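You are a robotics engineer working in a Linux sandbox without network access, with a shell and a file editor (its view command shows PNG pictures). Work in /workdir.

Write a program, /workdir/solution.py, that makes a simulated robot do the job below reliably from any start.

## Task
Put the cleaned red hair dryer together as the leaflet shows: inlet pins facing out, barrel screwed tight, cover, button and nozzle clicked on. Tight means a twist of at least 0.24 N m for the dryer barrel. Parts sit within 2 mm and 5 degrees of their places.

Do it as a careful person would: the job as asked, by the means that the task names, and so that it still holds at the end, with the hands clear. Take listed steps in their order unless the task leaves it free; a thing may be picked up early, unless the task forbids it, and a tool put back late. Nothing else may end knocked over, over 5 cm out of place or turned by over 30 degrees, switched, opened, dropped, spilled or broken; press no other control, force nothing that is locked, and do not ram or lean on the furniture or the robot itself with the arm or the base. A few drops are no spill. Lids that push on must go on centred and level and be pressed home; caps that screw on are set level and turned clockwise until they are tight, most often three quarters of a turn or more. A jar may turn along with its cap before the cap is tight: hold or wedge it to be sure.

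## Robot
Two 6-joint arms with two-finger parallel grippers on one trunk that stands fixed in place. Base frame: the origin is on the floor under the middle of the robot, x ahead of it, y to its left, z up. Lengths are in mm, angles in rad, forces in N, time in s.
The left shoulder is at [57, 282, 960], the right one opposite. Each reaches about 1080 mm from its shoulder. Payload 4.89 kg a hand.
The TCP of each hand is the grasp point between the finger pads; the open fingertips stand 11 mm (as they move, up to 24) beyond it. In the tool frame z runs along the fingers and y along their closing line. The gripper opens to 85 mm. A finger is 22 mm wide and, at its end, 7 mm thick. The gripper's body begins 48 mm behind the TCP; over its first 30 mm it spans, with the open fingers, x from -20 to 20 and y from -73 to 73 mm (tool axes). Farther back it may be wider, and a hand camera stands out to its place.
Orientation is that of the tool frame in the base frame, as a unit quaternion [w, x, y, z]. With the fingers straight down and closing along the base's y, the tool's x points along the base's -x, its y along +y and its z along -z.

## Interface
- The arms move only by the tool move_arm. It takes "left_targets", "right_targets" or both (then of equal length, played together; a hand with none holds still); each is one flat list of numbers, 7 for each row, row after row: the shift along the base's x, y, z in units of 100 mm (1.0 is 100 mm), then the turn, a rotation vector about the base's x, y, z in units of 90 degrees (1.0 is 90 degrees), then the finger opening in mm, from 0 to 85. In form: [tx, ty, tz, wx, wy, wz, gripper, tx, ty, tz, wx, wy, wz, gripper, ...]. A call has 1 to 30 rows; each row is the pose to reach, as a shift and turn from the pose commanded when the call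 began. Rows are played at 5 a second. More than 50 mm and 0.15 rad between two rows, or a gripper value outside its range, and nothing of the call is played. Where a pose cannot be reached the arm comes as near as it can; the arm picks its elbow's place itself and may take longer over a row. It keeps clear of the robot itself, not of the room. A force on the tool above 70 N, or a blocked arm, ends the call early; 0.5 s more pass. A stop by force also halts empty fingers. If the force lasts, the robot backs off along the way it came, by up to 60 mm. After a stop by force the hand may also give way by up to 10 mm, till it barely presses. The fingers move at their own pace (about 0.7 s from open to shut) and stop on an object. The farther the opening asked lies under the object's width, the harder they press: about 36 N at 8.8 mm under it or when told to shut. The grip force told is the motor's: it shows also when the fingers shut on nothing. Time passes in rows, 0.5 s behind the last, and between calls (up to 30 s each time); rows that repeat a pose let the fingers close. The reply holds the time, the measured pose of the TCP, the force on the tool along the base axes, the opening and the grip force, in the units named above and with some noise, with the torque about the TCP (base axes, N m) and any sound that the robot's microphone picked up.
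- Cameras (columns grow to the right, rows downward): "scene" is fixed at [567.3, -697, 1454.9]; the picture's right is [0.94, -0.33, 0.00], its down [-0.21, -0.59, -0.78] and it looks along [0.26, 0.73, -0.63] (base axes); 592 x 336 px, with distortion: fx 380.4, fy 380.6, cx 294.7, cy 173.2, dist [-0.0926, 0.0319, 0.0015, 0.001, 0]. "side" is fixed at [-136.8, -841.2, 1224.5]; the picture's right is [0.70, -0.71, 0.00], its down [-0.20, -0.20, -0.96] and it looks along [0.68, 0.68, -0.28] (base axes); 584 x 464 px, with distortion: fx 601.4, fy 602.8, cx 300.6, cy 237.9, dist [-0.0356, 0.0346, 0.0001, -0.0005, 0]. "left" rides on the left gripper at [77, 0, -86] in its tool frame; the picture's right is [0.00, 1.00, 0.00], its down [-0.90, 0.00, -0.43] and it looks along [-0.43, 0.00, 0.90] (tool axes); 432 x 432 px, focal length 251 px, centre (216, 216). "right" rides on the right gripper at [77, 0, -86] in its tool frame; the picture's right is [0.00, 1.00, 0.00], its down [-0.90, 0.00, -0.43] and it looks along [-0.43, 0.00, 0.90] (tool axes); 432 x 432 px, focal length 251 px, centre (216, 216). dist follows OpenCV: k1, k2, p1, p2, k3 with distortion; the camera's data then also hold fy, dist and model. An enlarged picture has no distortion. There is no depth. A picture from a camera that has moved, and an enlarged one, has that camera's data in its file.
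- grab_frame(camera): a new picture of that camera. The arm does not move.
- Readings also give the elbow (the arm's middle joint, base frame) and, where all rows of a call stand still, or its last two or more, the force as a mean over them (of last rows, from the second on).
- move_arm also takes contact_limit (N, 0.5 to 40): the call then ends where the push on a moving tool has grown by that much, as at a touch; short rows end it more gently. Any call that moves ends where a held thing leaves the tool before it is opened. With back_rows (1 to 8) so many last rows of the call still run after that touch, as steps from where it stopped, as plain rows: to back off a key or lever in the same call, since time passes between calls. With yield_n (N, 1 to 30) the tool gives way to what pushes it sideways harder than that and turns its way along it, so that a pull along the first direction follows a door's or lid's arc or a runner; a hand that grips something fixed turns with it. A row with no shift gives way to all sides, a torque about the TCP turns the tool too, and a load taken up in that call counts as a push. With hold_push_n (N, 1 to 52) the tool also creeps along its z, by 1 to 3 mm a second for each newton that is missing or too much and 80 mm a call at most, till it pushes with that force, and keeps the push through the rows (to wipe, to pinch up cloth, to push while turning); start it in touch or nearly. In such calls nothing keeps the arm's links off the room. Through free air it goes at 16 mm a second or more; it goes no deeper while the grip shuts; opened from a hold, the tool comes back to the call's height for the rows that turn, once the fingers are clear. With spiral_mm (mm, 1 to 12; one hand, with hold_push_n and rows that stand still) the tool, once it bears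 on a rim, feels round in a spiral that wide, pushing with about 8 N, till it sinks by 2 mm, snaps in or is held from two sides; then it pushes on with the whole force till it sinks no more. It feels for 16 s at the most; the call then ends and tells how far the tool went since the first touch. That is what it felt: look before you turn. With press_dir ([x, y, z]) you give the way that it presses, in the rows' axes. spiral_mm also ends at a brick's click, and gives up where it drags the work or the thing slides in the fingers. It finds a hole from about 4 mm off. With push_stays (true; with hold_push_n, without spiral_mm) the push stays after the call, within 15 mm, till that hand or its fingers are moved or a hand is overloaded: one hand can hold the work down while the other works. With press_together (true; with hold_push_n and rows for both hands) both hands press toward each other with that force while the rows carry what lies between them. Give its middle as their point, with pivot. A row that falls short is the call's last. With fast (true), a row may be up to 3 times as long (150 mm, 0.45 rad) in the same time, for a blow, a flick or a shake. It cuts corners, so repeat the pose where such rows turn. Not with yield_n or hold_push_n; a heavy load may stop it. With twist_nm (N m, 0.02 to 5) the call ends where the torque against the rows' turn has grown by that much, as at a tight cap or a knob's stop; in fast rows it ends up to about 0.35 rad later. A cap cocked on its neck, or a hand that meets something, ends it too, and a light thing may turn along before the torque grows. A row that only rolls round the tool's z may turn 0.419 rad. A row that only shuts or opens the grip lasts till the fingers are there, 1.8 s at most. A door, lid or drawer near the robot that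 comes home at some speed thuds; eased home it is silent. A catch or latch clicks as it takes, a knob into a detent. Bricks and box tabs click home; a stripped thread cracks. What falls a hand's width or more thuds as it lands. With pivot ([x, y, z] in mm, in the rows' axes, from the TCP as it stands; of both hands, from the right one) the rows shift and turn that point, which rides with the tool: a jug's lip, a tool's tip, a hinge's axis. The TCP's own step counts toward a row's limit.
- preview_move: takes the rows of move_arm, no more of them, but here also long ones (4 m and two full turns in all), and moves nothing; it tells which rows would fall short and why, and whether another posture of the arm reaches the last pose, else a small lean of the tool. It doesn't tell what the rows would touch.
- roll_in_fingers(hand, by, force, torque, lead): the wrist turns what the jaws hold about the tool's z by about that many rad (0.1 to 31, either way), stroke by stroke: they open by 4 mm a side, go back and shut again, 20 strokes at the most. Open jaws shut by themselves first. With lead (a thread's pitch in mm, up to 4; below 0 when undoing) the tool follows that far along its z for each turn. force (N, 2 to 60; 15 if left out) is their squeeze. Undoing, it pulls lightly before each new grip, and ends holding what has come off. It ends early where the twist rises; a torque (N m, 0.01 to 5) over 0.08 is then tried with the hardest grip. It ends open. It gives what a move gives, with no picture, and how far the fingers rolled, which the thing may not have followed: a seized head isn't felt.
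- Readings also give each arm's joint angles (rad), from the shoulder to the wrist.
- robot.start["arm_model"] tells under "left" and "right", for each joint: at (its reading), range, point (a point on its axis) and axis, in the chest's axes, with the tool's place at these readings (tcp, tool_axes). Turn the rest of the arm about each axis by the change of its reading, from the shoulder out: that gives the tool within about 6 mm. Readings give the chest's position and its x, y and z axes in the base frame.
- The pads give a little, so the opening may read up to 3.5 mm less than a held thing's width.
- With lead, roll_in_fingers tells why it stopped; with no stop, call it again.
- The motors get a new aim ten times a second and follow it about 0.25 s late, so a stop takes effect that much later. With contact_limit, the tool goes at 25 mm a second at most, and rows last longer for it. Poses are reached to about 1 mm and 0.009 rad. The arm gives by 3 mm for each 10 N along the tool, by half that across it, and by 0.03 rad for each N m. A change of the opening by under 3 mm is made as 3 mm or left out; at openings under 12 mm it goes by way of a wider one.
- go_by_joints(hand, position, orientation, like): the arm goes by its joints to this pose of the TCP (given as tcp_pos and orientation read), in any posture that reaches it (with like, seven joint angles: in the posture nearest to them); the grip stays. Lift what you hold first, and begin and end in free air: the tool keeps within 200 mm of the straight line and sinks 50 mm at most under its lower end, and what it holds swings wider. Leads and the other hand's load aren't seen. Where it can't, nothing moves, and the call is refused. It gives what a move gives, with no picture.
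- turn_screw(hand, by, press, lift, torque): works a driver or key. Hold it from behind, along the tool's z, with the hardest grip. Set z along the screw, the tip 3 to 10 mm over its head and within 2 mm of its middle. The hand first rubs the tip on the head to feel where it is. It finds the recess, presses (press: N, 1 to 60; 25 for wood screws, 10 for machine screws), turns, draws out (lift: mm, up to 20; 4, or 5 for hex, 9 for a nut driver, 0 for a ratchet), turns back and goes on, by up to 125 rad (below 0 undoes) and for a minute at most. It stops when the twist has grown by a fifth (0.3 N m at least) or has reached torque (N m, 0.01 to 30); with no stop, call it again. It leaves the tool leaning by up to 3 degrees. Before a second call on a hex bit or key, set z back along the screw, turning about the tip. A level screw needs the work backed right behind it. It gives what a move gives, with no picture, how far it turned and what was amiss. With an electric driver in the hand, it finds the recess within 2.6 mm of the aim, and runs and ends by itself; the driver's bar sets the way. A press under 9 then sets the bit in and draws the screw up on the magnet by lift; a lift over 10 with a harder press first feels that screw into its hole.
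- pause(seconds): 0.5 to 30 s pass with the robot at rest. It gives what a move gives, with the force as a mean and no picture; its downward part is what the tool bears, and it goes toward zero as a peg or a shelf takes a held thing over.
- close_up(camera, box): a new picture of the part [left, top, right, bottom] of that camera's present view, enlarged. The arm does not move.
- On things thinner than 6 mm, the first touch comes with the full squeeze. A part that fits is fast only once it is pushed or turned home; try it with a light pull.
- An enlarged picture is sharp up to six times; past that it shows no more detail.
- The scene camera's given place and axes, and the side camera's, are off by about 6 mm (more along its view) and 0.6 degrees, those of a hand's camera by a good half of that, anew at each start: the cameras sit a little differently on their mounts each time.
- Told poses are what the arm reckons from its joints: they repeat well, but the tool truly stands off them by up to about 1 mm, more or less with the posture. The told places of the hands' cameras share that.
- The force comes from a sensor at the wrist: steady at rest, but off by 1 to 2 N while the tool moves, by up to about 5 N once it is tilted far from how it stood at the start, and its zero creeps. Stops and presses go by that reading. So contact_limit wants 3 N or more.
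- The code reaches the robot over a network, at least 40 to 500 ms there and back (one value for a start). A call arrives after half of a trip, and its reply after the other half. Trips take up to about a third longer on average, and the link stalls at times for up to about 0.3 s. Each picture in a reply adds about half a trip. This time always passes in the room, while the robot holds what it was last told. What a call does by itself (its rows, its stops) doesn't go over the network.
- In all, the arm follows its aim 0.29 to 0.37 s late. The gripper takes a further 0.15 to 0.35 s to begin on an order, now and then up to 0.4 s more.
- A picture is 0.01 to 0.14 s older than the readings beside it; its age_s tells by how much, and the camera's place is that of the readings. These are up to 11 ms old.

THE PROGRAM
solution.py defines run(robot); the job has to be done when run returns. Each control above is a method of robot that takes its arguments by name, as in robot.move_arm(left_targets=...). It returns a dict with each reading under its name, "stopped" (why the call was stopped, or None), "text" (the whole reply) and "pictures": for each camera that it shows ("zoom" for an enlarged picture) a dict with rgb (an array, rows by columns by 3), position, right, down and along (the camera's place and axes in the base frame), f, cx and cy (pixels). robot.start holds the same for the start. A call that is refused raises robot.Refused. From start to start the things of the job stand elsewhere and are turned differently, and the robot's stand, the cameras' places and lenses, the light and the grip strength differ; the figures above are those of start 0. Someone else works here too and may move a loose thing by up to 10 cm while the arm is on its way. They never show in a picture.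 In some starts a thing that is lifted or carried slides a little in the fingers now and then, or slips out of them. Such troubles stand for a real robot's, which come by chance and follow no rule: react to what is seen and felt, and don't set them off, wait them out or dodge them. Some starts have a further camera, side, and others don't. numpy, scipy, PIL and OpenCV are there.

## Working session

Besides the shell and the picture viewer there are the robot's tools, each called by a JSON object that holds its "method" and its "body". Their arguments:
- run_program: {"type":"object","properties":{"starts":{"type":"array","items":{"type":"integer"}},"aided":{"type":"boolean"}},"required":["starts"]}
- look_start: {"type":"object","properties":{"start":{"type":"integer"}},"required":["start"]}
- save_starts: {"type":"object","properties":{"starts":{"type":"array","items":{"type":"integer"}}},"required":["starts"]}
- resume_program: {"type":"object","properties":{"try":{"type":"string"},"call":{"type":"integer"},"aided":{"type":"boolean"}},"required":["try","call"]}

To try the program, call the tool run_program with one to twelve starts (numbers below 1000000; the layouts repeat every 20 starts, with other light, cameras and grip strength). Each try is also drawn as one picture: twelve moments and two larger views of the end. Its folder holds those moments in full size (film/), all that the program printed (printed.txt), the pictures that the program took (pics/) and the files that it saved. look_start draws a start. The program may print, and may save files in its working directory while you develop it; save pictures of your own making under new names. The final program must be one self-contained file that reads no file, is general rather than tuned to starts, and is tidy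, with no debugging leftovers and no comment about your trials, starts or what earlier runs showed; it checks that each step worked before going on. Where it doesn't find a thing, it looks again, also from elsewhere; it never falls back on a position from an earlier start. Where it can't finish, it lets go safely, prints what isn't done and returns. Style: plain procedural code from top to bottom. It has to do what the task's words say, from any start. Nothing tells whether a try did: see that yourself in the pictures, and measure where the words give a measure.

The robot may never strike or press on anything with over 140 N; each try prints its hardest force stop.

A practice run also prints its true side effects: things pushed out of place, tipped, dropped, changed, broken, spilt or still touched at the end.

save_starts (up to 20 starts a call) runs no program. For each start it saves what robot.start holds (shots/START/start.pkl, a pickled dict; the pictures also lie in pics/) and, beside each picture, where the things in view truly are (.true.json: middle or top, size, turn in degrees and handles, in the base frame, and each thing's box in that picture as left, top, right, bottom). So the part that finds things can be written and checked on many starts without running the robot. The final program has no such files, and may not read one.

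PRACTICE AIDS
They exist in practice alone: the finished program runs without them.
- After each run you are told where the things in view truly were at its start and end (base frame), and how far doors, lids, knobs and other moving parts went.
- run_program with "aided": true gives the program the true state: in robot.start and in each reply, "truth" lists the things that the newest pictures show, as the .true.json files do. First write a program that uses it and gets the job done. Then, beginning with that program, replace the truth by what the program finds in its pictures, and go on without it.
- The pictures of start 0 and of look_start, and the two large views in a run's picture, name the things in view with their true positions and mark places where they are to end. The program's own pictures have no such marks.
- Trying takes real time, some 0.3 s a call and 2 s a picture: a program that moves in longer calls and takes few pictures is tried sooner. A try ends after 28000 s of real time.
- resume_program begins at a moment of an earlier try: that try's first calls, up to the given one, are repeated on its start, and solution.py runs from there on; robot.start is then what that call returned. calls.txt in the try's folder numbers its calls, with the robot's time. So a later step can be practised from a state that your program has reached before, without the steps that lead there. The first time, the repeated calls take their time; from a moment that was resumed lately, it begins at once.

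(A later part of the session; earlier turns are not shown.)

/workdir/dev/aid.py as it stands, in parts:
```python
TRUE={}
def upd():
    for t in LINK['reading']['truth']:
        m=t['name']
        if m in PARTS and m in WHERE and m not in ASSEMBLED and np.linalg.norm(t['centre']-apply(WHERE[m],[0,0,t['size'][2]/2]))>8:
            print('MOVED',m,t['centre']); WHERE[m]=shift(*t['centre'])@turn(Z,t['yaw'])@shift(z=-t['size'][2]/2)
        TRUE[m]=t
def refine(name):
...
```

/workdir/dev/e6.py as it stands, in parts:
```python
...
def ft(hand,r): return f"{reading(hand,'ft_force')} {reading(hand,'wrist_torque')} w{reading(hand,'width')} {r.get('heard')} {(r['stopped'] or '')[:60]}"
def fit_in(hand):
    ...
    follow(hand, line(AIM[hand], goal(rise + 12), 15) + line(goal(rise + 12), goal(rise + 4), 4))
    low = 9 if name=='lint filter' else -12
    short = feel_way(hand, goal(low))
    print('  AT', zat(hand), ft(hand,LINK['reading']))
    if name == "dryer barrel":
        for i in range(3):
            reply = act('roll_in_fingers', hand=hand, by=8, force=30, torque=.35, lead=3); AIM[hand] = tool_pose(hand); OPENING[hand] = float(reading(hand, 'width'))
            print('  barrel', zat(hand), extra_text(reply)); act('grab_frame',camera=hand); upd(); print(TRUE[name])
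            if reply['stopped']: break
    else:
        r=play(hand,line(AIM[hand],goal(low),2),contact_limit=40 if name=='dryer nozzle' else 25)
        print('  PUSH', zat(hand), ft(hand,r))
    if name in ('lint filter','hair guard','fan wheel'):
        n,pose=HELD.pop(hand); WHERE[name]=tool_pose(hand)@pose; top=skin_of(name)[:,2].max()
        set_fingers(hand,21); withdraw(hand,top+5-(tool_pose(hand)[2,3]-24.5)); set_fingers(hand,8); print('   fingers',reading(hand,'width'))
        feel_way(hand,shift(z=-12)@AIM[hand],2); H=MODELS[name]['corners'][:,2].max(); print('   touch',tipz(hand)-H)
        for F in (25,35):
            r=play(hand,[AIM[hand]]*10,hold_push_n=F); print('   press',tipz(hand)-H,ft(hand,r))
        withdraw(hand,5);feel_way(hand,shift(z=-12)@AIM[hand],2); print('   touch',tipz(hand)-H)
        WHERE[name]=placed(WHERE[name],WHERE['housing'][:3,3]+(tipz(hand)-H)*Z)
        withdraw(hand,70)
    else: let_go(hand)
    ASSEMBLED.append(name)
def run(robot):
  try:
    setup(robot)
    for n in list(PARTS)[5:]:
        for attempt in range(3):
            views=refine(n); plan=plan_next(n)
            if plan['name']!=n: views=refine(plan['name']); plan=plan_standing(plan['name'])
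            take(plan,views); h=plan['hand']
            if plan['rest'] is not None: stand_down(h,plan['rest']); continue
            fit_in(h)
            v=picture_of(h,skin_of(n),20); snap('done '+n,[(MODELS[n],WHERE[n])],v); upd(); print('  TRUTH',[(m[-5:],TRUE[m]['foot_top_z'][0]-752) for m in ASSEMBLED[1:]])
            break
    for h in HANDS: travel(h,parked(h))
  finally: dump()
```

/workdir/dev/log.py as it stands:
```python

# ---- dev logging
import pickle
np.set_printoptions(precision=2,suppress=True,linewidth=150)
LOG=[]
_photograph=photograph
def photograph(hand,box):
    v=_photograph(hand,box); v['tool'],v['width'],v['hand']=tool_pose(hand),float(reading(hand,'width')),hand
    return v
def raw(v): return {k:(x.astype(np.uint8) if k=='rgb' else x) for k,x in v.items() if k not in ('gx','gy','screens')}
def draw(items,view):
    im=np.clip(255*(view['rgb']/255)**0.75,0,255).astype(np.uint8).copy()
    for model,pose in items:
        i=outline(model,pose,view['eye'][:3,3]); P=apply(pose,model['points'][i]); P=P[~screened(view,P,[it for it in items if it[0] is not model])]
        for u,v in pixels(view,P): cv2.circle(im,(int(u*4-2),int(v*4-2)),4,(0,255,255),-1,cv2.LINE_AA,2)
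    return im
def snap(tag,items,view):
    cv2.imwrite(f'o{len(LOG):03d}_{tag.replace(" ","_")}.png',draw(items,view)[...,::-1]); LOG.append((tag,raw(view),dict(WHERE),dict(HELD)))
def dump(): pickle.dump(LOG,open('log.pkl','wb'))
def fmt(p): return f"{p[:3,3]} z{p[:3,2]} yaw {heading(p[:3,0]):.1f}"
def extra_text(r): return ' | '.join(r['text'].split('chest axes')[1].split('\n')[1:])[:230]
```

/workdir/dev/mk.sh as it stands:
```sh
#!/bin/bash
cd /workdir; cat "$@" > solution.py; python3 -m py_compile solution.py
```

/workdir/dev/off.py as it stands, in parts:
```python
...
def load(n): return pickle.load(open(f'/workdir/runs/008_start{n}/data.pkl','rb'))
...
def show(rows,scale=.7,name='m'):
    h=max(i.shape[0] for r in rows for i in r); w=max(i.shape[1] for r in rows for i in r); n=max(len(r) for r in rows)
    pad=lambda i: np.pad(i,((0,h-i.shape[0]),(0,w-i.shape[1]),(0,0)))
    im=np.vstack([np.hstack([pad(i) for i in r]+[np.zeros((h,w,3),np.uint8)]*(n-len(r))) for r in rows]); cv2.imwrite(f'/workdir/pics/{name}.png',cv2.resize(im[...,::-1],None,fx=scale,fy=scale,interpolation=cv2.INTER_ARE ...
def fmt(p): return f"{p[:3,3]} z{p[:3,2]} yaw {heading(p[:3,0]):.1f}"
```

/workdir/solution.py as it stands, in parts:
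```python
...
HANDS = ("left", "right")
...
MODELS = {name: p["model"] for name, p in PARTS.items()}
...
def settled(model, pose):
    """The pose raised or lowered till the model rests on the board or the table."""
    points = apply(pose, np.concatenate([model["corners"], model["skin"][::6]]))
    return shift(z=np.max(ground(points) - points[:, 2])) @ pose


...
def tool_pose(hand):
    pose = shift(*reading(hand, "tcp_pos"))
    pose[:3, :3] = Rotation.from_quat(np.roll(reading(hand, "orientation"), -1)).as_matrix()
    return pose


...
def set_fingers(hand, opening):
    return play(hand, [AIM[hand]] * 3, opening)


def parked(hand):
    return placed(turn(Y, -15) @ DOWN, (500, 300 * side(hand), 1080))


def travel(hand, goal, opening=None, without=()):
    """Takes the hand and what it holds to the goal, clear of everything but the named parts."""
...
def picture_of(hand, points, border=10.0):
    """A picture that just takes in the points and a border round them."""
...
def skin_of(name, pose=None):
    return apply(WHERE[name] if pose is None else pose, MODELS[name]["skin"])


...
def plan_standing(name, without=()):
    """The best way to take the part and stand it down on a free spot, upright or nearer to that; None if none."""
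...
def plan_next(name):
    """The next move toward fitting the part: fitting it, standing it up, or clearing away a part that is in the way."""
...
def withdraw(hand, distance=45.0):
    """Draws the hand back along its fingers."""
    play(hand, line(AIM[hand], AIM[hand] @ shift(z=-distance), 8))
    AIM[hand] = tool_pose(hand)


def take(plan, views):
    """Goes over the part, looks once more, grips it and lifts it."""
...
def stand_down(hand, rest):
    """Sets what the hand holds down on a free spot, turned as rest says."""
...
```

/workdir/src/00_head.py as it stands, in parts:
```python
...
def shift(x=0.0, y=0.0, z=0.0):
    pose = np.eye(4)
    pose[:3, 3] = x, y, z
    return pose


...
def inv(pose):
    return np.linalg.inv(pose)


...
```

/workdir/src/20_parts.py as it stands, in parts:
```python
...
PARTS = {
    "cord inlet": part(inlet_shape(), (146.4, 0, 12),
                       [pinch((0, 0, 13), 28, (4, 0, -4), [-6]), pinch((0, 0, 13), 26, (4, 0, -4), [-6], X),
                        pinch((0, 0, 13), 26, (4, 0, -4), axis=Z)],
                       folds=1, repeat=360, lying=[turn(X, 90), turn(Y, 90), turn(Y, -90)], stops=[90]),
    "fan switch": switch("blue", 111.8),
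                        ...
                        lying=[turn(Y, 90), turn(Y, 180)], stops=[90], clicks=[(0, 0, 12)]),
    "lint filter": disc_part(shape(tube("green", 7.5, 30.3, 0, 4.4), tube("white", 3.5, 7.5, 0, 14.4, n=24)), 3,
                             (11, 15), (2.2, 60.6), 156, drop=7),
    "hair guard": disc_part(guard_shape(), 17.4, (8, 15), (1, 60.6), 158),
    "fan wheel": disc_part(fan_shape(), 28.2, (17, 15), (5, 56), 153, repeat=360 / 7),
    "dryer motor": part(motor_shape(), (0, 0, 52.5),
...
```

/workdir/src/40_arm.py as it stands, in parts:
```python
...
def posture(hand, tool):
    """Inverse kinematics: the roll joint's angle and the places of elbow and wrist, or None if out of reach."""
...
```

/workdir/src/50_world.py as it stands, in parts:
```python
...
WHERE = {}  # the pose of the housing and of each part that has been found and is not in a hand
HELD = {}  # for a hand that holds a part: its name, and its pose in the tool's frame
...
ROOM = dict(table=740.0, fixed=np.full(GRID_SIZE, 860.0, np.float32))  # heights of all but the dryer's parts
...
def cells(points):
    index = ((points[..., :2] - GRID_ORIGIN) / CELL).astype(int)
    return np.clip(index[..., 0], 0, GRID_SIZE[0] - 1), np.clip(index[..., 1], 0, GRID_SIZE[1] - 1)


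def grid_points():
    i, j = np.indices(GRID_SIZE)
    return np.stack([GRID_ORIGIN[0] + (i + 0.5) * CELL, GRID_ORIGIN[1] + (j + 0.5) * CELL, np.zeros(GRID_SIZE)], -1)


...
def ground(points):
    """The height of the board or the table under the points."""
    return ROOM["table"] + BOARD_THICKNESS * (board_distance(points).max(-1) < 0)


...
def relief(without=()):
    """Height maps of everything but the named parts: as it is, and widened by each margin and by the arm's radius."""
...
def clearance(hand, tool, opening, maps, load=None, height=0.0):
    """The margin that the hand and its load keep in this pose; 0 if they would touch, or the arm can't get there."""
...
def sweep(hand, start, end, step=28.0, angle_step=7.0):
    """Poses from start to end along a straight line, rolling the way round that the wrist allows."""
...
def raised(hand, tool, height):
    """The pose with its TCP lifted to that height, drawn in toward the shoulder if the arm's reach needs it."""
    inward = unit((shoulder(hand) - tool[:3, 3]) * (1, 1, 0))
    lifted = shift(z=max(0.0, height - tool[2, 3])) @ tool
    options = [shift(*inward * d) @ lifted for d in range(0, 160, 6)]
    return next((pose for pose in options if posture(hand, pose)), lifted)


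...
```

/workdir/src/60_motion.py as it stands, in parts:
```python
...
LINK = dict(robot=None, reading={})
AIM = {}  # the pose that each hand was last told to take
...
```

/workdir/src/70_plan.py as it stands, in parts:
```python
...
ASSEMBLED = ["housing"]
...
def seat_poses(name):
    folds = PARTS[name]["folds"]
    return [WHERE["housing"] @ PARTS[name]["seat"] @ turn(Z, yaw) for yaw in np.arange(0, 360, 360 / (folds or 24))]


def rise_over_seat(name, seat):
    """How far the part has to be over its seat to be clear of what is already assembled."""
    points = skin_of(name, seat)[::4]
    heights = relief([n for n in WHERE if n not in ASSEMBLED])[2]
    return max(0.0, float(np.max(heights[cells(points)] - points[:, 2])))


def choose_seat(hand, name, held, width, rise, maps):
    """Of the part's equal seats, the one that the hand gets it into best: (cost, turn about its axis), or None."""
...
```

```bash
cd /workdir
sed -i 's/n=24)), 3,$/n=24)), 4.4,/; s/disc_part(guard_shape(), 17.4/disc_part(guard_shape(), 19/; s/disc_part(fan_shape(), 28.2/disc_part(fan_shape(), 30/' src/20_parts.py; grep -n "4.4,$\|guard_shape(), 19\|fan_shape(), 30" src/20_parts.py
cat > /tmp/d.py <<'E'
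exec(open('/workdir/dev/off.py').read())
L=pickle.load(open('/workdir/runs/015_start20/log.pkl','rb'))
tag,v,W,H=L[-1]; print(tag); WHERE.update(W); ASSEMBLED+=list(PARTS)[5:11]
by=125;g=grid_points(); ROOM['fixed'][:]=ground(g); ROOM['fixed'][g[...,0]>1080]=1000; ROOM['fixed'][(g[...,1]<by-470)&(g[...,0]>740)&(g[...,0]<965)]=850; ROOM['fixed'][g[...,1]>by+560]=2000; ROOM['fixed'][g[...,0]<590]=700
name='dryer barrel'; hand='left'
start=shift(z=22)@v['tool']@shift(z=40); held=inv(v['tool']@shift(z=40))@WHERE.pop(name); HELD[hand]=name,held
rise=rise_over_seat(name,seat_poses(name)[0]); _,k=choose_seat(hand,name,held,54,rise,relief(ASSEMBLED))
goal=shift(z=rise+20)@seat_poses(name)[k]@inv(held)@shift(x=-40)
maps=relief(); print(rise,fmt(start),fmt(goal))
for height in range(860,1130,30):
    up, over = raised(hand, start, height), raised(hand, goal, height)
    across = sweep(hand, up, over)
    print(height,[clearance(hand, pose, 54, maps, HELD[hand], 16) for pose in [up] + across],[clearance(hand,p,54,maps,HELD[hand]) for p in sweep(hand, start, up, 12)[1:] + sweep(hand, over, goal, 12)[:-1]], [posture(hand,p) and round(posture(hand,p)['roll']) for p in across])
E
OMP_NUM_THREADS=1 python3 /tmp/d.py
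```

```text
126:    "lint filter": disc_part(shape(tube("green", 7.5, 30.3, 0, 4.4), tube("white", 3.5, 7.5, 0, 14.4, n=24)), 4.4,
128:    "hair guard": disc_part(guard_shape(), 19, (8, 15), (1, 60.6), 158),
129:    "fan wheel": disc_part(fan_shape(), 30, (17, 15), (5, 56), 153, repeat=360 / 7),
pre dryer barrel
46.860871679915704 [852.08 292.9  857.7 ] z[ 0.  0. -1.] yaw -178.2 [830.63 174.47 950.88] z[ 0.  0. -1.] yaw -179.8
860 [20, 20, 20, 4, 0, 0, 0] [] [3, 4, 5, 6, 7, 8]
890 [20, 20, 20, 4, 0, 0] [20, 20] [3, 4, 6, 7, 8]
920 [20, 20, 20, 4, 0, 0] [20, 20, 20, 20, 20] [3, 4, 6, 7, 8]
950 [20, 20, 20, 4, 0, 0] [20, 20, 20, 20, 20, 20, 20] [3, 4, 6, 7, 8]
980 [20, 20, 20, 20, 20, 20] [20, 20, 20, 20, 20, 20, 20, 20, 20, 20, 20, 0] [3, 4, 6, 7, 8]
1010 [20, 20, 20, 20, 20, 20] [20, 20, 20, 20, 20, 20, 20, 20, 20, 20, 20, 20, 20, 20, 20, 0] [3, 4, 6, 7, 8]
1040 [20, 20, 20, 20, 20, 20] [20, 20, 20, 20, 20, 20, 20, 20, 20, 20, 20, 20, 20, 20, 20, 20, 20, 20, 20, 20, 20, 0] [3, 4, 6, 7, 8]
1070 [20, 20, 20, 20, 20, 20] [20, 20, 20, 20, 20, 20, 20, 20, 20, 20, 20, 20, 20, 20, 20, 20, 20, 20, 20, 20, 20, 20, 20, 20, 20, 0] [3, 4, 6, 7, 8]
1100 [20, 20, 20, 20, 20, 20] [20, 20, 20, 20, 20, 20, 20, 20, 20, 20, 20, 20, 20, 20, 20, 20, 20, 20, 20, 20, 20, 20, 20, 20, 20, 20, 20, 20, 20, 20, 20, 0] [3, 4, 6, 7, 8]
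```

```bash
cd /workdir && python3 - <<'E'
s=open('src/70_plan.py').read()
s=s.replace('''    return max(0.0, float(np.max(heights[cells(points)] - points[:, 2])))''','''    under = np.concatenate([seat[:3, 3] + share * (points - seat[:3, 3]) for share in (1, 0.5, 0.1)])
    return max(0.0, float(heights[cells(under)].max() - points[:, 2].min()))''')
open('src/70_plan.py','w').write(s)
s=open('dev/log.py').read()
s+='''
CALLS=[0]; _act=act
def act(control,**a):
    r=_act(control,**a); CALLS[0]+=1
    return r
STATE=('WHERE','HELD','AIM','OPENING','EYE','ROOM','ASSEMBLED')
def checkpoint(tag):
    print('CHECKPOINT',CALLS[0],tag); pickle.dump({k:globals()[k] for k in STATE},open(f'ck{CALLS[0]}.pkl','wb'))
def restore(robot,path):
    LINK.update(robot=robot,reading=dict(robot.start))
    for k,v in pickle.load(open(path,'rb')).items():
        globals()[k].clear(); (globals()[k].update if isinstance(v,dict) else globals()[k].extend)(v)
'''
open('dev/log.py','w').write(s)
s=open('dev/e6.py').read()
s=s.replace("            views=refine(n); plan","            checkpoint(n); views=refine(n); plan")
s=s.replace('''        for F in (25,35):''','''        for F in (25,):''')
open('dev/e6.py','w').write(s)
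E
dev/mk.sh src/*.py dev/log.py dev/aid.py dev/e6.py
```

```text
(no output)
```

{"method": "run_program", "body": {"starts": [20], "aided": true}}

```text
start 20: the program crashed; ended at 157 s after 76 calls; force stops 0; side effects: none; picture: runs/016_start20/film.png
truly, at the start (base frame, mm): lint filter middle [691.0, 144.0, 747.0], turned 92.0 degrees; hair guard middle [809.0, 409.0, 757.0], turned 178.0 degrees; fan wheel middle [981.0, 462.0, 757.0], turned -42.0 degrees; dryer motor middle [905.0, 330.0, 770.0], turned -90.0 degrees; heater coil middle [883.0, 234.0, 785.0], turned -38.0 degrees; heat sleeve middle [918.0, 162.0, 787.0], turned -173.0 degrees; front grille middle [905.0, -12.0, 762.0], turned -90.0 degrees; heat switch middle [709.0, -111.0, 758.0], turned 39.0 degrees; fan switch middle [854.0, -57.0, 770.0], turned 0.0 degrees; cord inlet middle [850.0, -152.0, 765.0], turned 100.0 degrees; dryer barrel middle [913.0, 80.0, 803.0], turned -90.0 degrees; dryer nozzle middle [913.0, -103.0, 785.0], turned -90.0 degrees; handle cover middle [862.0, -263.0, 755.0], turned 26.0 degrees; cool button middle [697.0, -253.0, 746.0], turned 98.0 degrees; dryer housing middle [790.0, 111.0, 781.0], turned -90.0 degrees; dryer board middle [845.0, 125.0, 759.0], turned -90.0 degrees
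truly, at the end (base frame, mm): lint filter middle [791.0, 174.0, 763.0], turned 90.0 degrees; hair guard middle [784.0, 168.0, 791.0], turned 136.0 degrees; fan wheel middle [1019.0, 507.0, 750.0], turned -34.0 degrees; dryer motor middle [905.0, 330.0, 770.0], turned -90.0 degrees; heater coil middle [883.0, 234.0, 785.0], turned -38.0 degrees; heat sleeve middle [918.0, 162.0, 787.0], turned -173.0 degrees; front grille middle [905.0, -12.0, 762.0], turned -90.0 degrees; heat switch middle [709.0, -111.0, 758.0], turned 39.0 degrees; fan switch middle [854.0, -57.0, 770.0], turned 0.0 degrees; cord inlet middle [850.0, -152.0, 765.0], turned 100.0 degrees; dryer barrel middle [913.0, 80.0, 803.0], turned -90.0 degrees; dryer nozzle middle [913.0, -103.0, 785.0], turned -90.0 degrees; handle cover middle [863.0, -263.0, 755.0], turned 26.0 degrees; cool button middle [697.0, -253.0, 746.0], turned 98.0 degrees; dryer board middle [845.0, 125.0, 759.0], turned -90.0 degrees; dryer housing middle [790.0, 111.0, 781.0], turned -90.0 degrees
housing [790.46 175.03 750.93] z[ 0. -0.  1.] yaw -90.0
CHECKPOINT 22 lint filter
lint filter refined [691.38 143.72 740.16] z[-0.    0.01  1.  ] yaw 92.2 0.81
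  pre lint filter [691.43 143.67 740.2 ] z[-0.  0.  1.] yaw 92.3 0.8
  grip 0.1 14.8 27.4 [ 0.6 -0.1  0.8]
  held [ 0.17  0.   31.1 ] z[ 0.  0. -1.] yaw 79.7 -> [ 0.4   0.02 30.76] z[-0. -0. -1.] yaw 79.6 0.69
  housing [789.93 174.89 750.97] z[ 0. -0.  1.] yaw -89.8 0.62
  AT [-0.19  0.31 39.37] [ 0.3 -0.9 -0.8] [0.09 0.05 0.02] w14.8 None stopped in row 11 (left hand): the force on the tool changed
  PUSH [ 0.38  0.56 19.87] [ 0.3  0.4 10.4] [0.09 0.03 0.03] w14.8 None 
   fingers 7.6
   touch 19.125523563860362
   press 4.925523563860315 [-7.2  1.  24.4] [0.15 0.19 0.01] w7.6 None 
   touch 5.1255235638603605
  TRUTH [('ilter', 4.0)]
CHECKPOINT 46 hair guard
hair guard refined [809.14 408.76 752.27] z[-0.01 -0.    1.  ] yaw 178.2 0.7
  pre hair guard [809.12 408.8  752.25] z[-0.01 -0.    1.  ] yaw 178.3 0.65
  grip -0.0 14.8 32.9 [ 0.2 -0.6  0.1]
  held [-0.77  0.   27.96] z[ 0.  0. -1.] yaw 10.1 -> [-0.4  -0.02 27.98] z[-0.  0. -1.] yaw 8.0 0.66
  housing [790.  174.7 751.1] z[ 0. -0.  1.] yaw -89.9 0.61
  AT [-0.23 -0.15 20.22] [ 0.4 -0.7  0.7] [0.07 0.05 0.01] w14.8 None stopped in row 17 (left hand): the force on the tool changed
  PUSH [ 0.32  0.87 17.93] [-4.1  1.7 21.7] [0.13 0.13 0.06] w14.4 None 
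   fingers 14.0
   touch 11.50392213745381
   press 10.50392213745381 [-7.3  1.5 25.9] [ 0.1   0.25 -0.01] w14.0 None 
   touch 10.603922137453832
  TRUTH [('ilter', 4.0), ('guard', 89.0)]
CHECKPOINT 70 fan wheel
fan wheel refined [978.95 461.54 746.28] z[ 0.26 -0.    0.96] yaw -43.0 0.65
  pre fan wheel [978.97 461.54 746.28] z[ 0.26 -0.    0.96] yaw -43.0 0.08
Traceback (most recent call last):
  File "solution.py", line 1283, in run
    take(plan,views); h=plan['hand']
    ~~~~^^^^^^^^^^^^
  File "solution.py", line 1065, in take
    raise Trouble(f"the {name} is not where it was")
<run_path>.Trouble: the fan wheel is not where it was
```

```bash
cd /workdir; cut -c1-260 runs/016_start20/printed.txt | grep -v "refined\|pre \|grip\|housing" | sed -n '/CHECKPOINT.*barrel/,$p'
```

```text
(no output)
```

```bash
cd /workdir && ls -l --time-style=full-iso runs/013_start20/o000* runs/013_start20/o070* runs/013_start20/solution.py | cut -c30-; python3 - <<'E'
s=open('dev/e6.py').read()
s=s.replace("list(PARTS)[5:]","list(PARTS)[11:]")
s=s[:s.index("        for attempt in range(3):\n            checkpoint")]+'''        for attempt in range(4):
          try:
            checkpoint(n); views=refine(n); plan=plan_next(n)
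            if plan['name']!=n: views=refine(plan['name']); plan=plan_standing(plan['name'])
            take(plan,views); h=plan['hand']
            if plan['rest'] is not None: stand_down(h,plan['rest']); continue
            fit_in(h)
            v=picture_of(h,skin_of(n),20); snap('done '+n,[(MODELS[n],WHERE[n])],v); upd(); print('  TRUTH',[(m[-5:],TRUE[m]['foot_top_z'][0]-752,TRUE[m]['yaw']) for m in ASSEMBLED[1:]])
            break
          except Trouble as e:
            print('TROUBLE',e)
            for h in list(HELD): m,pose=HELD.pop(h); WHERE[m]=settled(MODELS[m],tool_pose(h)@pose); set_fingers(h,85); withdraw(h)
            act('grab_frame',camera='scene'); upd()
    for h in HANDS: travel(h,parked(h))
  finally: dump()
'''
s=s.replace("            if reply['stopped']: break","            print(ft(hand,reply)); print(reply['stopped'])\n            if reply['stopped']: break")
open('dev/e6.py','w').write(s)
E
dev/mk.sh src/*.py dev/log.py dev/aid.py dev/e6.py
```

```text
47 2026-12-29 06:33:40.561562391 +0000 runs/013_start20/o000_pre_cord_inlet.png
27 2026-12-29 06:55:53.885502513 +0000 runs/013_start20/o070_done_dryer_nozzle.png
44 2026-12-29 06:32:45.887676769 +0000 runs/013_start20/solution.py
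```

{"method": "run_program", "body": {"starts": [20], "aided": true}}

```text
start 20: the program ran to its end; ended at 361 s after 133 calls; force stops 0; side effects: none; picture: runs/017_start20/film.png
truly, at the start (base frame, mm): lint filter middle [691.0, 144.0, 747.0], turned 92.0 degrees; hair guard middle [809.0, 409.0, 757.0], turned 178.0 degrees; fan wheel middle [981.0, 462.0, 757.0], turned -42.0 degrees; dryer motor middle [905.0, 330.0, 770.0], turned -90.0 degrees; heater coil middle [883.0, 234.0, 785.0], turned -38.0 degrees; heat sleeve middle [918.0, 162.0, 787.0], turned -173.0 degrees; front grille middle [905.0, -12.0, 762.0], turned -90.0 degrees; heat switch middle [709.0, -111.0, 758.0], turned 39.0 degrees; fan switch middle [854.0, -57.0, 770.0], turned 0.0 degrees; cord inlet middle [850.0, -152.0, 765.0], turned 100.0 degrees; dryer barrel middle [913.0, 80.0, 803.0], turned -90.0 degrees; dryer nozzle middle [913.0, -103.0, 785.0], turned -90.0 degrees; handle cover middle [862.0, -263.0, 755.0], turned 26.0 degrees; cool button middle [697.0, -253.0, 746.0], turned 98.0 degrees; dryer housing middle [790.0, 111.0, 781.0], turned -90.0 degrees; dryer board middle [845.0, 125.0, 759.0], turned -90.0 degrees
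truly, at the end (base frame, mm): lint filter middle [691.0, 144.0, 747.0], turned 92.0 degrees; hair guard middle [809.0, 409.0, 757.0], turned 178.0 degrees; fan wheel middle [982.0, 462.0, 757.0], turned -42.0 degrees; dryer motor middle [905.0, 330.0, 770.0], turned -90.0 degrees; heater coil middle [883.0, 234.0, 785.0], turned -38.0 degrees; heat sleeve middle [918.0, 162.0, 787.0], turned -173.0 degrees; front grille middle [789.0, 175.0, 906.0], turned -104.0 degrees; heat switch middle [709.0, -111.0, 758.0], turned 39.0 degrees; fan switch middle [854.0, -57.0, 770.0], turned 0.0 degrees; cord inlet middle [850.0, -152.0, 765.0], turned 100.0 degrees; dryer barrel middle [789.0, 175.0, 851.0], turned 97.0 degrees; dryer nozzle middle [789.0, 175.0, 923.0], turned -90.0 degrees; handle cover middle [862.0, -263.0, 755.0], turned 26.0 degrees; cool button middle [697.0, -253.0, 746.0], turned 98.0 degrees
0.01] w67.1 None the twist at the wrist rose to the torque asked for
the twist at the wrist rose to the torque asked for
  TRUTH [('arrel', 48.0, 97.0)]
CHECKPOINT 60 front grille
front grille refined [905.22 -12.56 752.81] z[0.01 0.01 1.  ] yaw -90.2 0.69
  pre front grille [905.16 -12.71 752.5 ] z[0.01 0.01 1.  ] yaw -90.1 0.72
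  grip -0.3 13.7 31.4 [ 0.6 -0.1 -0.3]
  held [ 2.41  0.   35.27] z[-0.17 -0.   -0.99] yaw -40.3 -> [ 1.98  0.21 36.16] z[-0.16 -0.01 -0.99] yaw -40.2 0.55
  held [ 1.98  0.21 36.16] z[-0.16 -0.01 -0.99] yaw -40.2 -> [ 1.86  0.28 36.3 ] z[-0.16 -0.02 -0.99] yaw -39.7 0.5
  stood [683.     1.   738.84] z[0. 0. 1.] yaw -120.0 3.5
CHECKPOINT 76 front grille
front grille refined [682.77   0.99 739.35] z[-0. -0.  1.] yaw -119.1 0.63
  pre front grille [682.75   0.92 739.38] z[-0. -0.  1.] yaw -119.3 0.71
  grip -0.5 13.7 29.4 [ 0.5 -0.2  0.2]
  held [-0.23  0.   33.82] z[-0. -0. -1.] yaw -79.9 -> [-0.22  0.06 34.  ] z[-0.   -0.01 -1.  ] yaw -79.7 0.64
  housing [789.54 174.93 751.08] z[ 0. -0.  1.] yaw -89.5 0.6
  AT [  0.25   0.   144.13] [ 0.3 -1.   1. ] [0.11 0.02 0.01] w13.7 None stopped in row 7 (left hand): the force on the tool changed 
  PUSH [  0.16   0.47 143.23] [-2.6 -1.8 20.2] [0.09 0.06 0.02] w13.7 None 
  TRUTH [('arrel', 48.0, 97.0), ('rille', 144.0, -105.0)]
CHECKPOINT 95 dryer nozzle
dryer nozzle refined [ 913.31 -103.46  751.74] z[-0.  0.  1.] yaw -90.2 0.67
  pre dryer nozzle [ 913.24 -103.4   751.59] z[0. 0. 1.] yaw -90.2 0.71
  grip 0.5 65.5 31.1 [-0.6  0.6 -0.6]
  held [ 9.72  0.   61.25] z[-0.17 -0.01 -0.98] yaw -90.1 -> [ 8.97  0.52 61.38] z[-0.18 -0.01 -0.98] yaw -90.5 0.69
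  held [ 8.97  0.52 61.38] z[-0.18 -0.01 -0.98] yaw -90.5 -> [ 8.92  0.31 61.06] z[-0.17 -0.   -0.99] yaw -89.8 0.6
  stood [667.    41.   738.84] z[0. 0. 1.] yaw -60.0 4.0
CHECKPOINT 111 dryer nozzle
dryer nozzle refined [666.89  40.59 740.09] z[-0. -0.  1.] yaw -59.3 0.72
  pre dryer nozzle [666.78  40.67 740.02] z[-0. -0.  1.] yaw -59.3 0.72
  grip 0.4 56.0 39.0 [ 0.  -0.9  0.1]
  held [-0.04  0.   32.48] z[ 0. -0. -1.] yaw 179.8 -> [ 0.13 -0.03 32.23] z[ 0.01  0.   -1.  ] yaw 179.9 0.65
  housing [789.86 175.44 750.9 ] z[ 0. -0.  1.] yaw -90.0 0.12
  AT [  0.28  -0.45 148.07] [ 0.1 -0.9 -2. ] [0.1  0.03 0.01] w56.0 None stopped in row 9 (left hand): the force on the tool changed 
  PUSH [  0.24   0.04 139.37] [-5.   1.2 21.8] [0.11 0.3  0.  ] w56.0 snap 
  TRUTH [('arrel', 48.0, 97.0), ('rille', 144.0, -104.0), ('ozzle', 138.0, -90.0)]
```

```bash
cd /workdir; cut -c1-330 runs/017_start20/printed.txt | grep -v "refined\|pre \|grip\|housing"
```

```text
CHECKPOINT 22 dryer barrel
  held [13.27  0.   83.57] z[-0.18 -0.   -0.98] yaw -109.6 -> [12.98 -0.06 83.21] z[-0.18  0.   -0.98] yaw -108.2 0.56
  held [12.98 -0.06 83.21] z[-0.18  0.   -0.98] yaw -108.2 -> [13.01 -0.01 83.26] z[-0.18  0.   -0.98] yaw -108.0 0.59
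  stood [683.   269.   738.84] z[0. 0. 1.] yaw -80.0 4.1
CHECKPOINT 38 dryer barrel
  held [ 0.57  0.   84.73] z[-0.   -0.01 -1.  ] yaw -100.0 -> [ 1.01  0.2  83.51] z[ 0. -0. -1.] yaw -99.5 0.55
  AT [ 0.26 -0.13 54.43] [-0.3 -1.1  0.7] [ 0.14 -0.02  0.02] w54.0 None stopped in row 5 (left hand): the force on the tool changed 
  barrel [-0.79  1.18 50.53] fingers rolled: 7.994 | strokes: 4
{'name': 'dryer barrel', 'centre': [791.0, 174.0, 852.0], 'size': [74.0, 74.0, 102.0], 'yaw': 171.0, 'tilt': 0, 'foot_top_z': [801.0, 903.0]}
[-0.1 -0.5  0.4] [ 0.04 -0.03  0.01] w68.0 None 
None
  barrel [-0.07  0.29 50.84] fingers rolled: 1.222 | strokes: 3 | stopped: the twist at the wrist rose to the torque asked for
{'name': 'dryer barrel', 'centre': [789.0, 175.0, 851.0], 'size': [74.0, 74.0, 102.0], 'yaw': 97.0, 'tilt': 0, 'foot_top_z': [800.0, 902.0]}
[ 0.2 -0.2 -0.3] [0.02 0.02 0.01] w67.1 None the twist at the wrist rose to the torque asked for
the twist at the wrist rose to the torque asked for
  TRUTH [('arrel', 48.0, 97.0)]
CHECKPOINT 60 front grille
  held [ 2.41  0.   35.27] z[-0.17 -0.   -0.99] yaw -40.3 -> [ 1.98  0.21 36.16] z[-0.16 -0.01 -0.99] yaw -40.2 0.55
  held [ 1.98  0.21 36.16] z[-0.16 -0.01 -0.99] yaw -40.2 -> [ 1.86  0.28 36.3 ] z[-0.16 -0.02 -0.99] yaw -39.7 0.5
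  stood [683.     1.   738.84] z[0. 0. 1.] yaw -120.0 3.5
CHECKPOINT 76 front grille
  held [-0.23  0.   33.82] z[-0. -0. -1.] yaw -79.9 -> [-0.22  0.06 34.  ] z[-0.   -0.01 -1.  ] yaw -79.7 0.64
  AT [  0.25   0.   144.13] [ 0.3 -1.   1. ] [0.11 0.02 0.01] w13.7 None stopped in row 7 (left hand): the force on the tool changed 
  PUSH [  0.16   0.47 143.23] [-2.6 -1.8 20.2] [0.09 0.06 0.02] w13.7 None 
  TRUTH [('arrel', 48.0, 97.0), ('rille', 144.0, -105.0)]
CHECKPOINT 95 dryer nozzle
  held [ 9.72  0.   61.25] z[-0.17 -0.01 -0.98] yaw -90.1 -> [ 8.97  0.52 61.38] z[-0.18 -0.01 -0.98] yaw -90.5 0.69
  held [ 8.97  0.52 61.38] z[-0.18 -0.01 -0.98] yaw -90.5 -> [ 8.92  0.31 61.06] z[-0.17 -0.   -0.99] yaw -89.8 0.6
  stood [667.    41.   738.84] z[0. 0. 1.] yaw -60.0 4.0
CHECKPOINT 111 dryer nozzle
  held [-0.04  0.   32.48] z[ 0. -0. -1.] yaw 179.8 -> [ 0.13 -0.03 32.23] z[ 0.01  0.   -1.  ] yaw 179.9 0.65
  AT [  0.28  -0.45 148.07] [ 0.1 -0.9 -2. ] [0.1  0.03 0.01] w56.0 None stopped in row 9 (left hand): the force on the tool changed 
  PUSH [  0.24   0.04 139.37] [-5.   1.2 21.8] [0.11 0.3  0.  ] w56.0 snap 
  TRUTH [('arrel', 48.0, 97.0), ('rille', 144.0, -104.0), ('ozzle', 138.0, -90.0)]
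```

```bash
cd /workdir
cat dev/e3.py dev/truthfit.py dev/plantest.py; python3 -c "
import pickle
T,D=pickle.load(open('runs/008_start3/data.pkl','rb'))
print({k:(len(v), v[0]['rgb'].shape, round(v[0]['f'])) for k,v in D.items()})"
```

```text
import pickle
def raw(v): return {k:(x.astype(np.uint8) if k=='rgb' else x) for k,x in v.items() if k not in ('gx','gy','screens')}
def run(robot):
    LINK.update(robot=robot,reading=dict(robot.start))
    for h in HANDS: AIM[h]=tool_pose(h); OPENING[h]=85
    T={t['name']:t for t in robot.start['truth']}; out={}
    def upd(): T.update({t['name']:t for t in LINK['reading']['truth']})
    sv=[]
    sv+=survey('left',[100]); upd(); by=T['dryer housing']['centre'][1]+14
    for h,ys in (('left',(by+190,by+340)),('right',(-50,by-240,by-380))):
        for y in ys: sv+=survey(h,[y]); upd()
    out['survey']=[raw(v) for v in sv]
    c=T['dryer housing']['centre']; WHERE['housing']=shift(c[0],c[1]+63.7,752)@turn(Z,-90)
    g=grid_points(); ROOM['fixed'][:]=ground(g); ROOM['fixed'][g[...,0]>1070]=1000; ROOM['fixed'][g[...,1]<c[1]-450]=870; ROOM['fixed'][g[...,1]>by+560]=2000
    for n in PARTS:
        t=T[n]; WHERE[n]=shift(*t['centre'])@turn(Z,t['yaw'])@shift(z=-t['size'][2]/2)
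    for h in ('left','right'):
        out['fingers '+h]=[]
        travel(h,placed(DOWN,(700,150*side(h)+75,930)),85)
        for w in (85,30):
            set_fingers(h,w); out['fingers '+h].append(raw(photograph(h,(80,170,352,432) if w==85 else (156,200,276,320))))
        set_fingers(h,85)
        pts=apply(WHERE['housing'],MODELS['housing']['skin']); seen=[]; out['housing '+h]=[]
        for k in range(6):
            tool,ray=viewpoint(h,pts,seen,['housing'],slant=(15,45,45,45,30,55)[k]); seen.append(ray); travel(h,tool)
            out['housing '+h].append(raw(picture_of(h,pts)))
    for n in sorted(PARTS,key=lambda n:WHERE[n][1,3]):
        h='left' if WHERE[n][1,3]>0 else 'right'; seen=[]; out[n]=[]
        pts=apply(WHERE[n],MODELS[n]['skin'])
        if T[n]['tilt']>45: pts=np.array(T[n]['centre'])+unit(np.random.randn(200,3))*max(T[n]['size'])*.6
        for k in range(3):
            tool,ray=viewpoint(h,pts,seen,[n]); seen.append(ray); travel(h,tool)
            out[n].append(raw(picture_of(h,pts,12)))
    pickle.dump((T,out),open('data.pkl','wb'))
# fits every part's pose in the recorded data, from the truth -> dev/poses.pkl
exec(open('/workdir/dev/off.py').read())
out={}
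for n in STARTS:
    T,D=load(n); out[n]={'housing':EYES[n,'left'][1]}
    for name,p in PARTS.items():
        t=T[name]; vs=[cook(v,n) for v in D[name]]; m=MODELS[name]; c=np.array([0,0,t['size'][2]/2])
        if t['tilt']<2: G=[turn(Z,t['yaw']+a) for a in ((0,) if p['folds'] or not p['repeat'] else (0,13,26,39))]
        elif t['tilt']<45: G=[turn(turn(Z,a)[:3,0],t['tilt'])@turn(Z,t['yaw']+b) for a in range(0,360,30) for b in ((0,) if p['folds'] or not p['repeat'] else (0,17,34))]
        else: G=[turn(Z,a)@turn(ax,t['tilt']) for a in range(0,360,15) for ax in ((Y,) if not p['folds'] else (X,Y))]
        G=[shift(*t['centre'])@g@shift(*-c) for g in G]
        G=sorted(G,key=lambda g:-agreement(m,g,vs,width=1.5))[:5]
        F=[fit(m,g,vs) for g in G]; sc=[agreement(m,f,vs) for f in F]; f=F[int(np.argmax(sc))]; out[n][name]=f
        e=apply(f,c)-t['centre']; dt=angle(f[:3,2],Z)-t['tilt']
        if max(sc)<.55 or np.abs(e).max()>1.6 or abs(dt)>2: print(n,name,round(max(sc),2),e,round(dt,1),t['tilt'],flush=True)
pickle.dump(out,open('/workdir/dev/poses.pkl','wb'))
exec(open('/workdir/dev/off.py').read())
POSES=pickle.load(open('/workdir/dev/poses.pkl','rb'))
def room(n):
    WHERE.clear(); WHERE.update(POSES[n]); ASSEMBLED[:]=['housing']; H=WHERE['housing']; ROOM['table']=H[2,3]-12; by=H[1,3]-50
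    g=grid_points(); ROOM['fixed'][:]=ground(g); ROOM['fixed'][g[...,0]>1080]=1000; ROOM['fixed'][(g[...,1]<by-470)&(g[...,0]>740)&(g[...,0]<965)]=850; ROOM['fixed'][g[...,1]>by+560]=2000;ROOM['fixed'][g[...,0]<590]=700
if __name__=='__main__':
  for n in [int(a) for a in sys.argv[1:]] or STARTS:
    room(n); t0=time.time(); s=''
    for name in PARTS:
        for k in range(6):
            p=plan_next(name)
            if not p: s+=f" {name.split()[1]}:FAIL {fmt(WHERE[name])}"; break
            if p['rest'] is None: s+=f" {name.split()[1]}:{p['hand'][0]}{p['cost']:.1f}"; break
            g=p['grasp']; o=p['name']; s+=f" [{o.split()[1] if o!=name else ''} {p['hand'][0]} t{angle(WHERE[o][:3,2],Z):.0f}>{angle(p['rest'][:3,2],Z):.0f} l{angle((WHERE[o]@g['pose'])[:3,2],-Z):.0f}/{angle((p['rest']@g['pose'])[:3,2],-Z):.0f} c{p['cost']:.1f}]"
            WHERE[o]=choose_spot(p['hand'],o,inv(g['pose']),g['width'],p['rest'],free_spots(p['hand'],[o]),relief([o]))
        WHERE[name]=seat_poses(name)[0]; ASSEMBLED.append(name)
    print(n,f'{time.time()-t0:.0f}s',s,flush=True)
{'survey': (6, (432, 432, 3), 417), 'fingers left': (2, (432, 432, 3), 399), 'housing left': (6, (432, 432, 3), 519), 'fingers right': (2, (432, 432, 3), 399), 'housing right': (6, (432, 432, 3), 509), 'cord inlet': (3, (432, 432, 3), 1014), 'dryer nozzle': (3, (432, 432, 3), 834), 'cool button': (3, (432, 432, 3), 1506), 'handle cover': (3, (432, 432, 3), 446), 'fan switch': (3, (432, 432, 3), 1063), 'heat switch': (3, (432, 432, 3), 1023), 'front grille': (3, (432, 432, 3), 1043), 'dryer barrel': (3, (432, 432, 3), 480), 'heat sleeve': (3, (432, 432, 3), 733), 'heater coil': (3, (432, 432, 3), 792), 'lint filter': (3, (432, 432, 3), 904), 'dryer motor': (3, (432, 432, 3), 861), 'fan wheel': (3, (432, 432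, 3), 951), 'hair guard': (3, (432, 432, 3), 911)}
```

```bash
cd /workdir && cat > /tmp/d.py <<'E'
exec(open('/workdir/dev/off.py').read())
rows=[]
for n in (3,7,15):
    T,D=load(n); rows.append([r['rgb'] for r in D['survey']])
show(rows,.7)
E
OMP_NUM_THREADS=1 python3 /tmp/d.py
```

```text
(no output)
```

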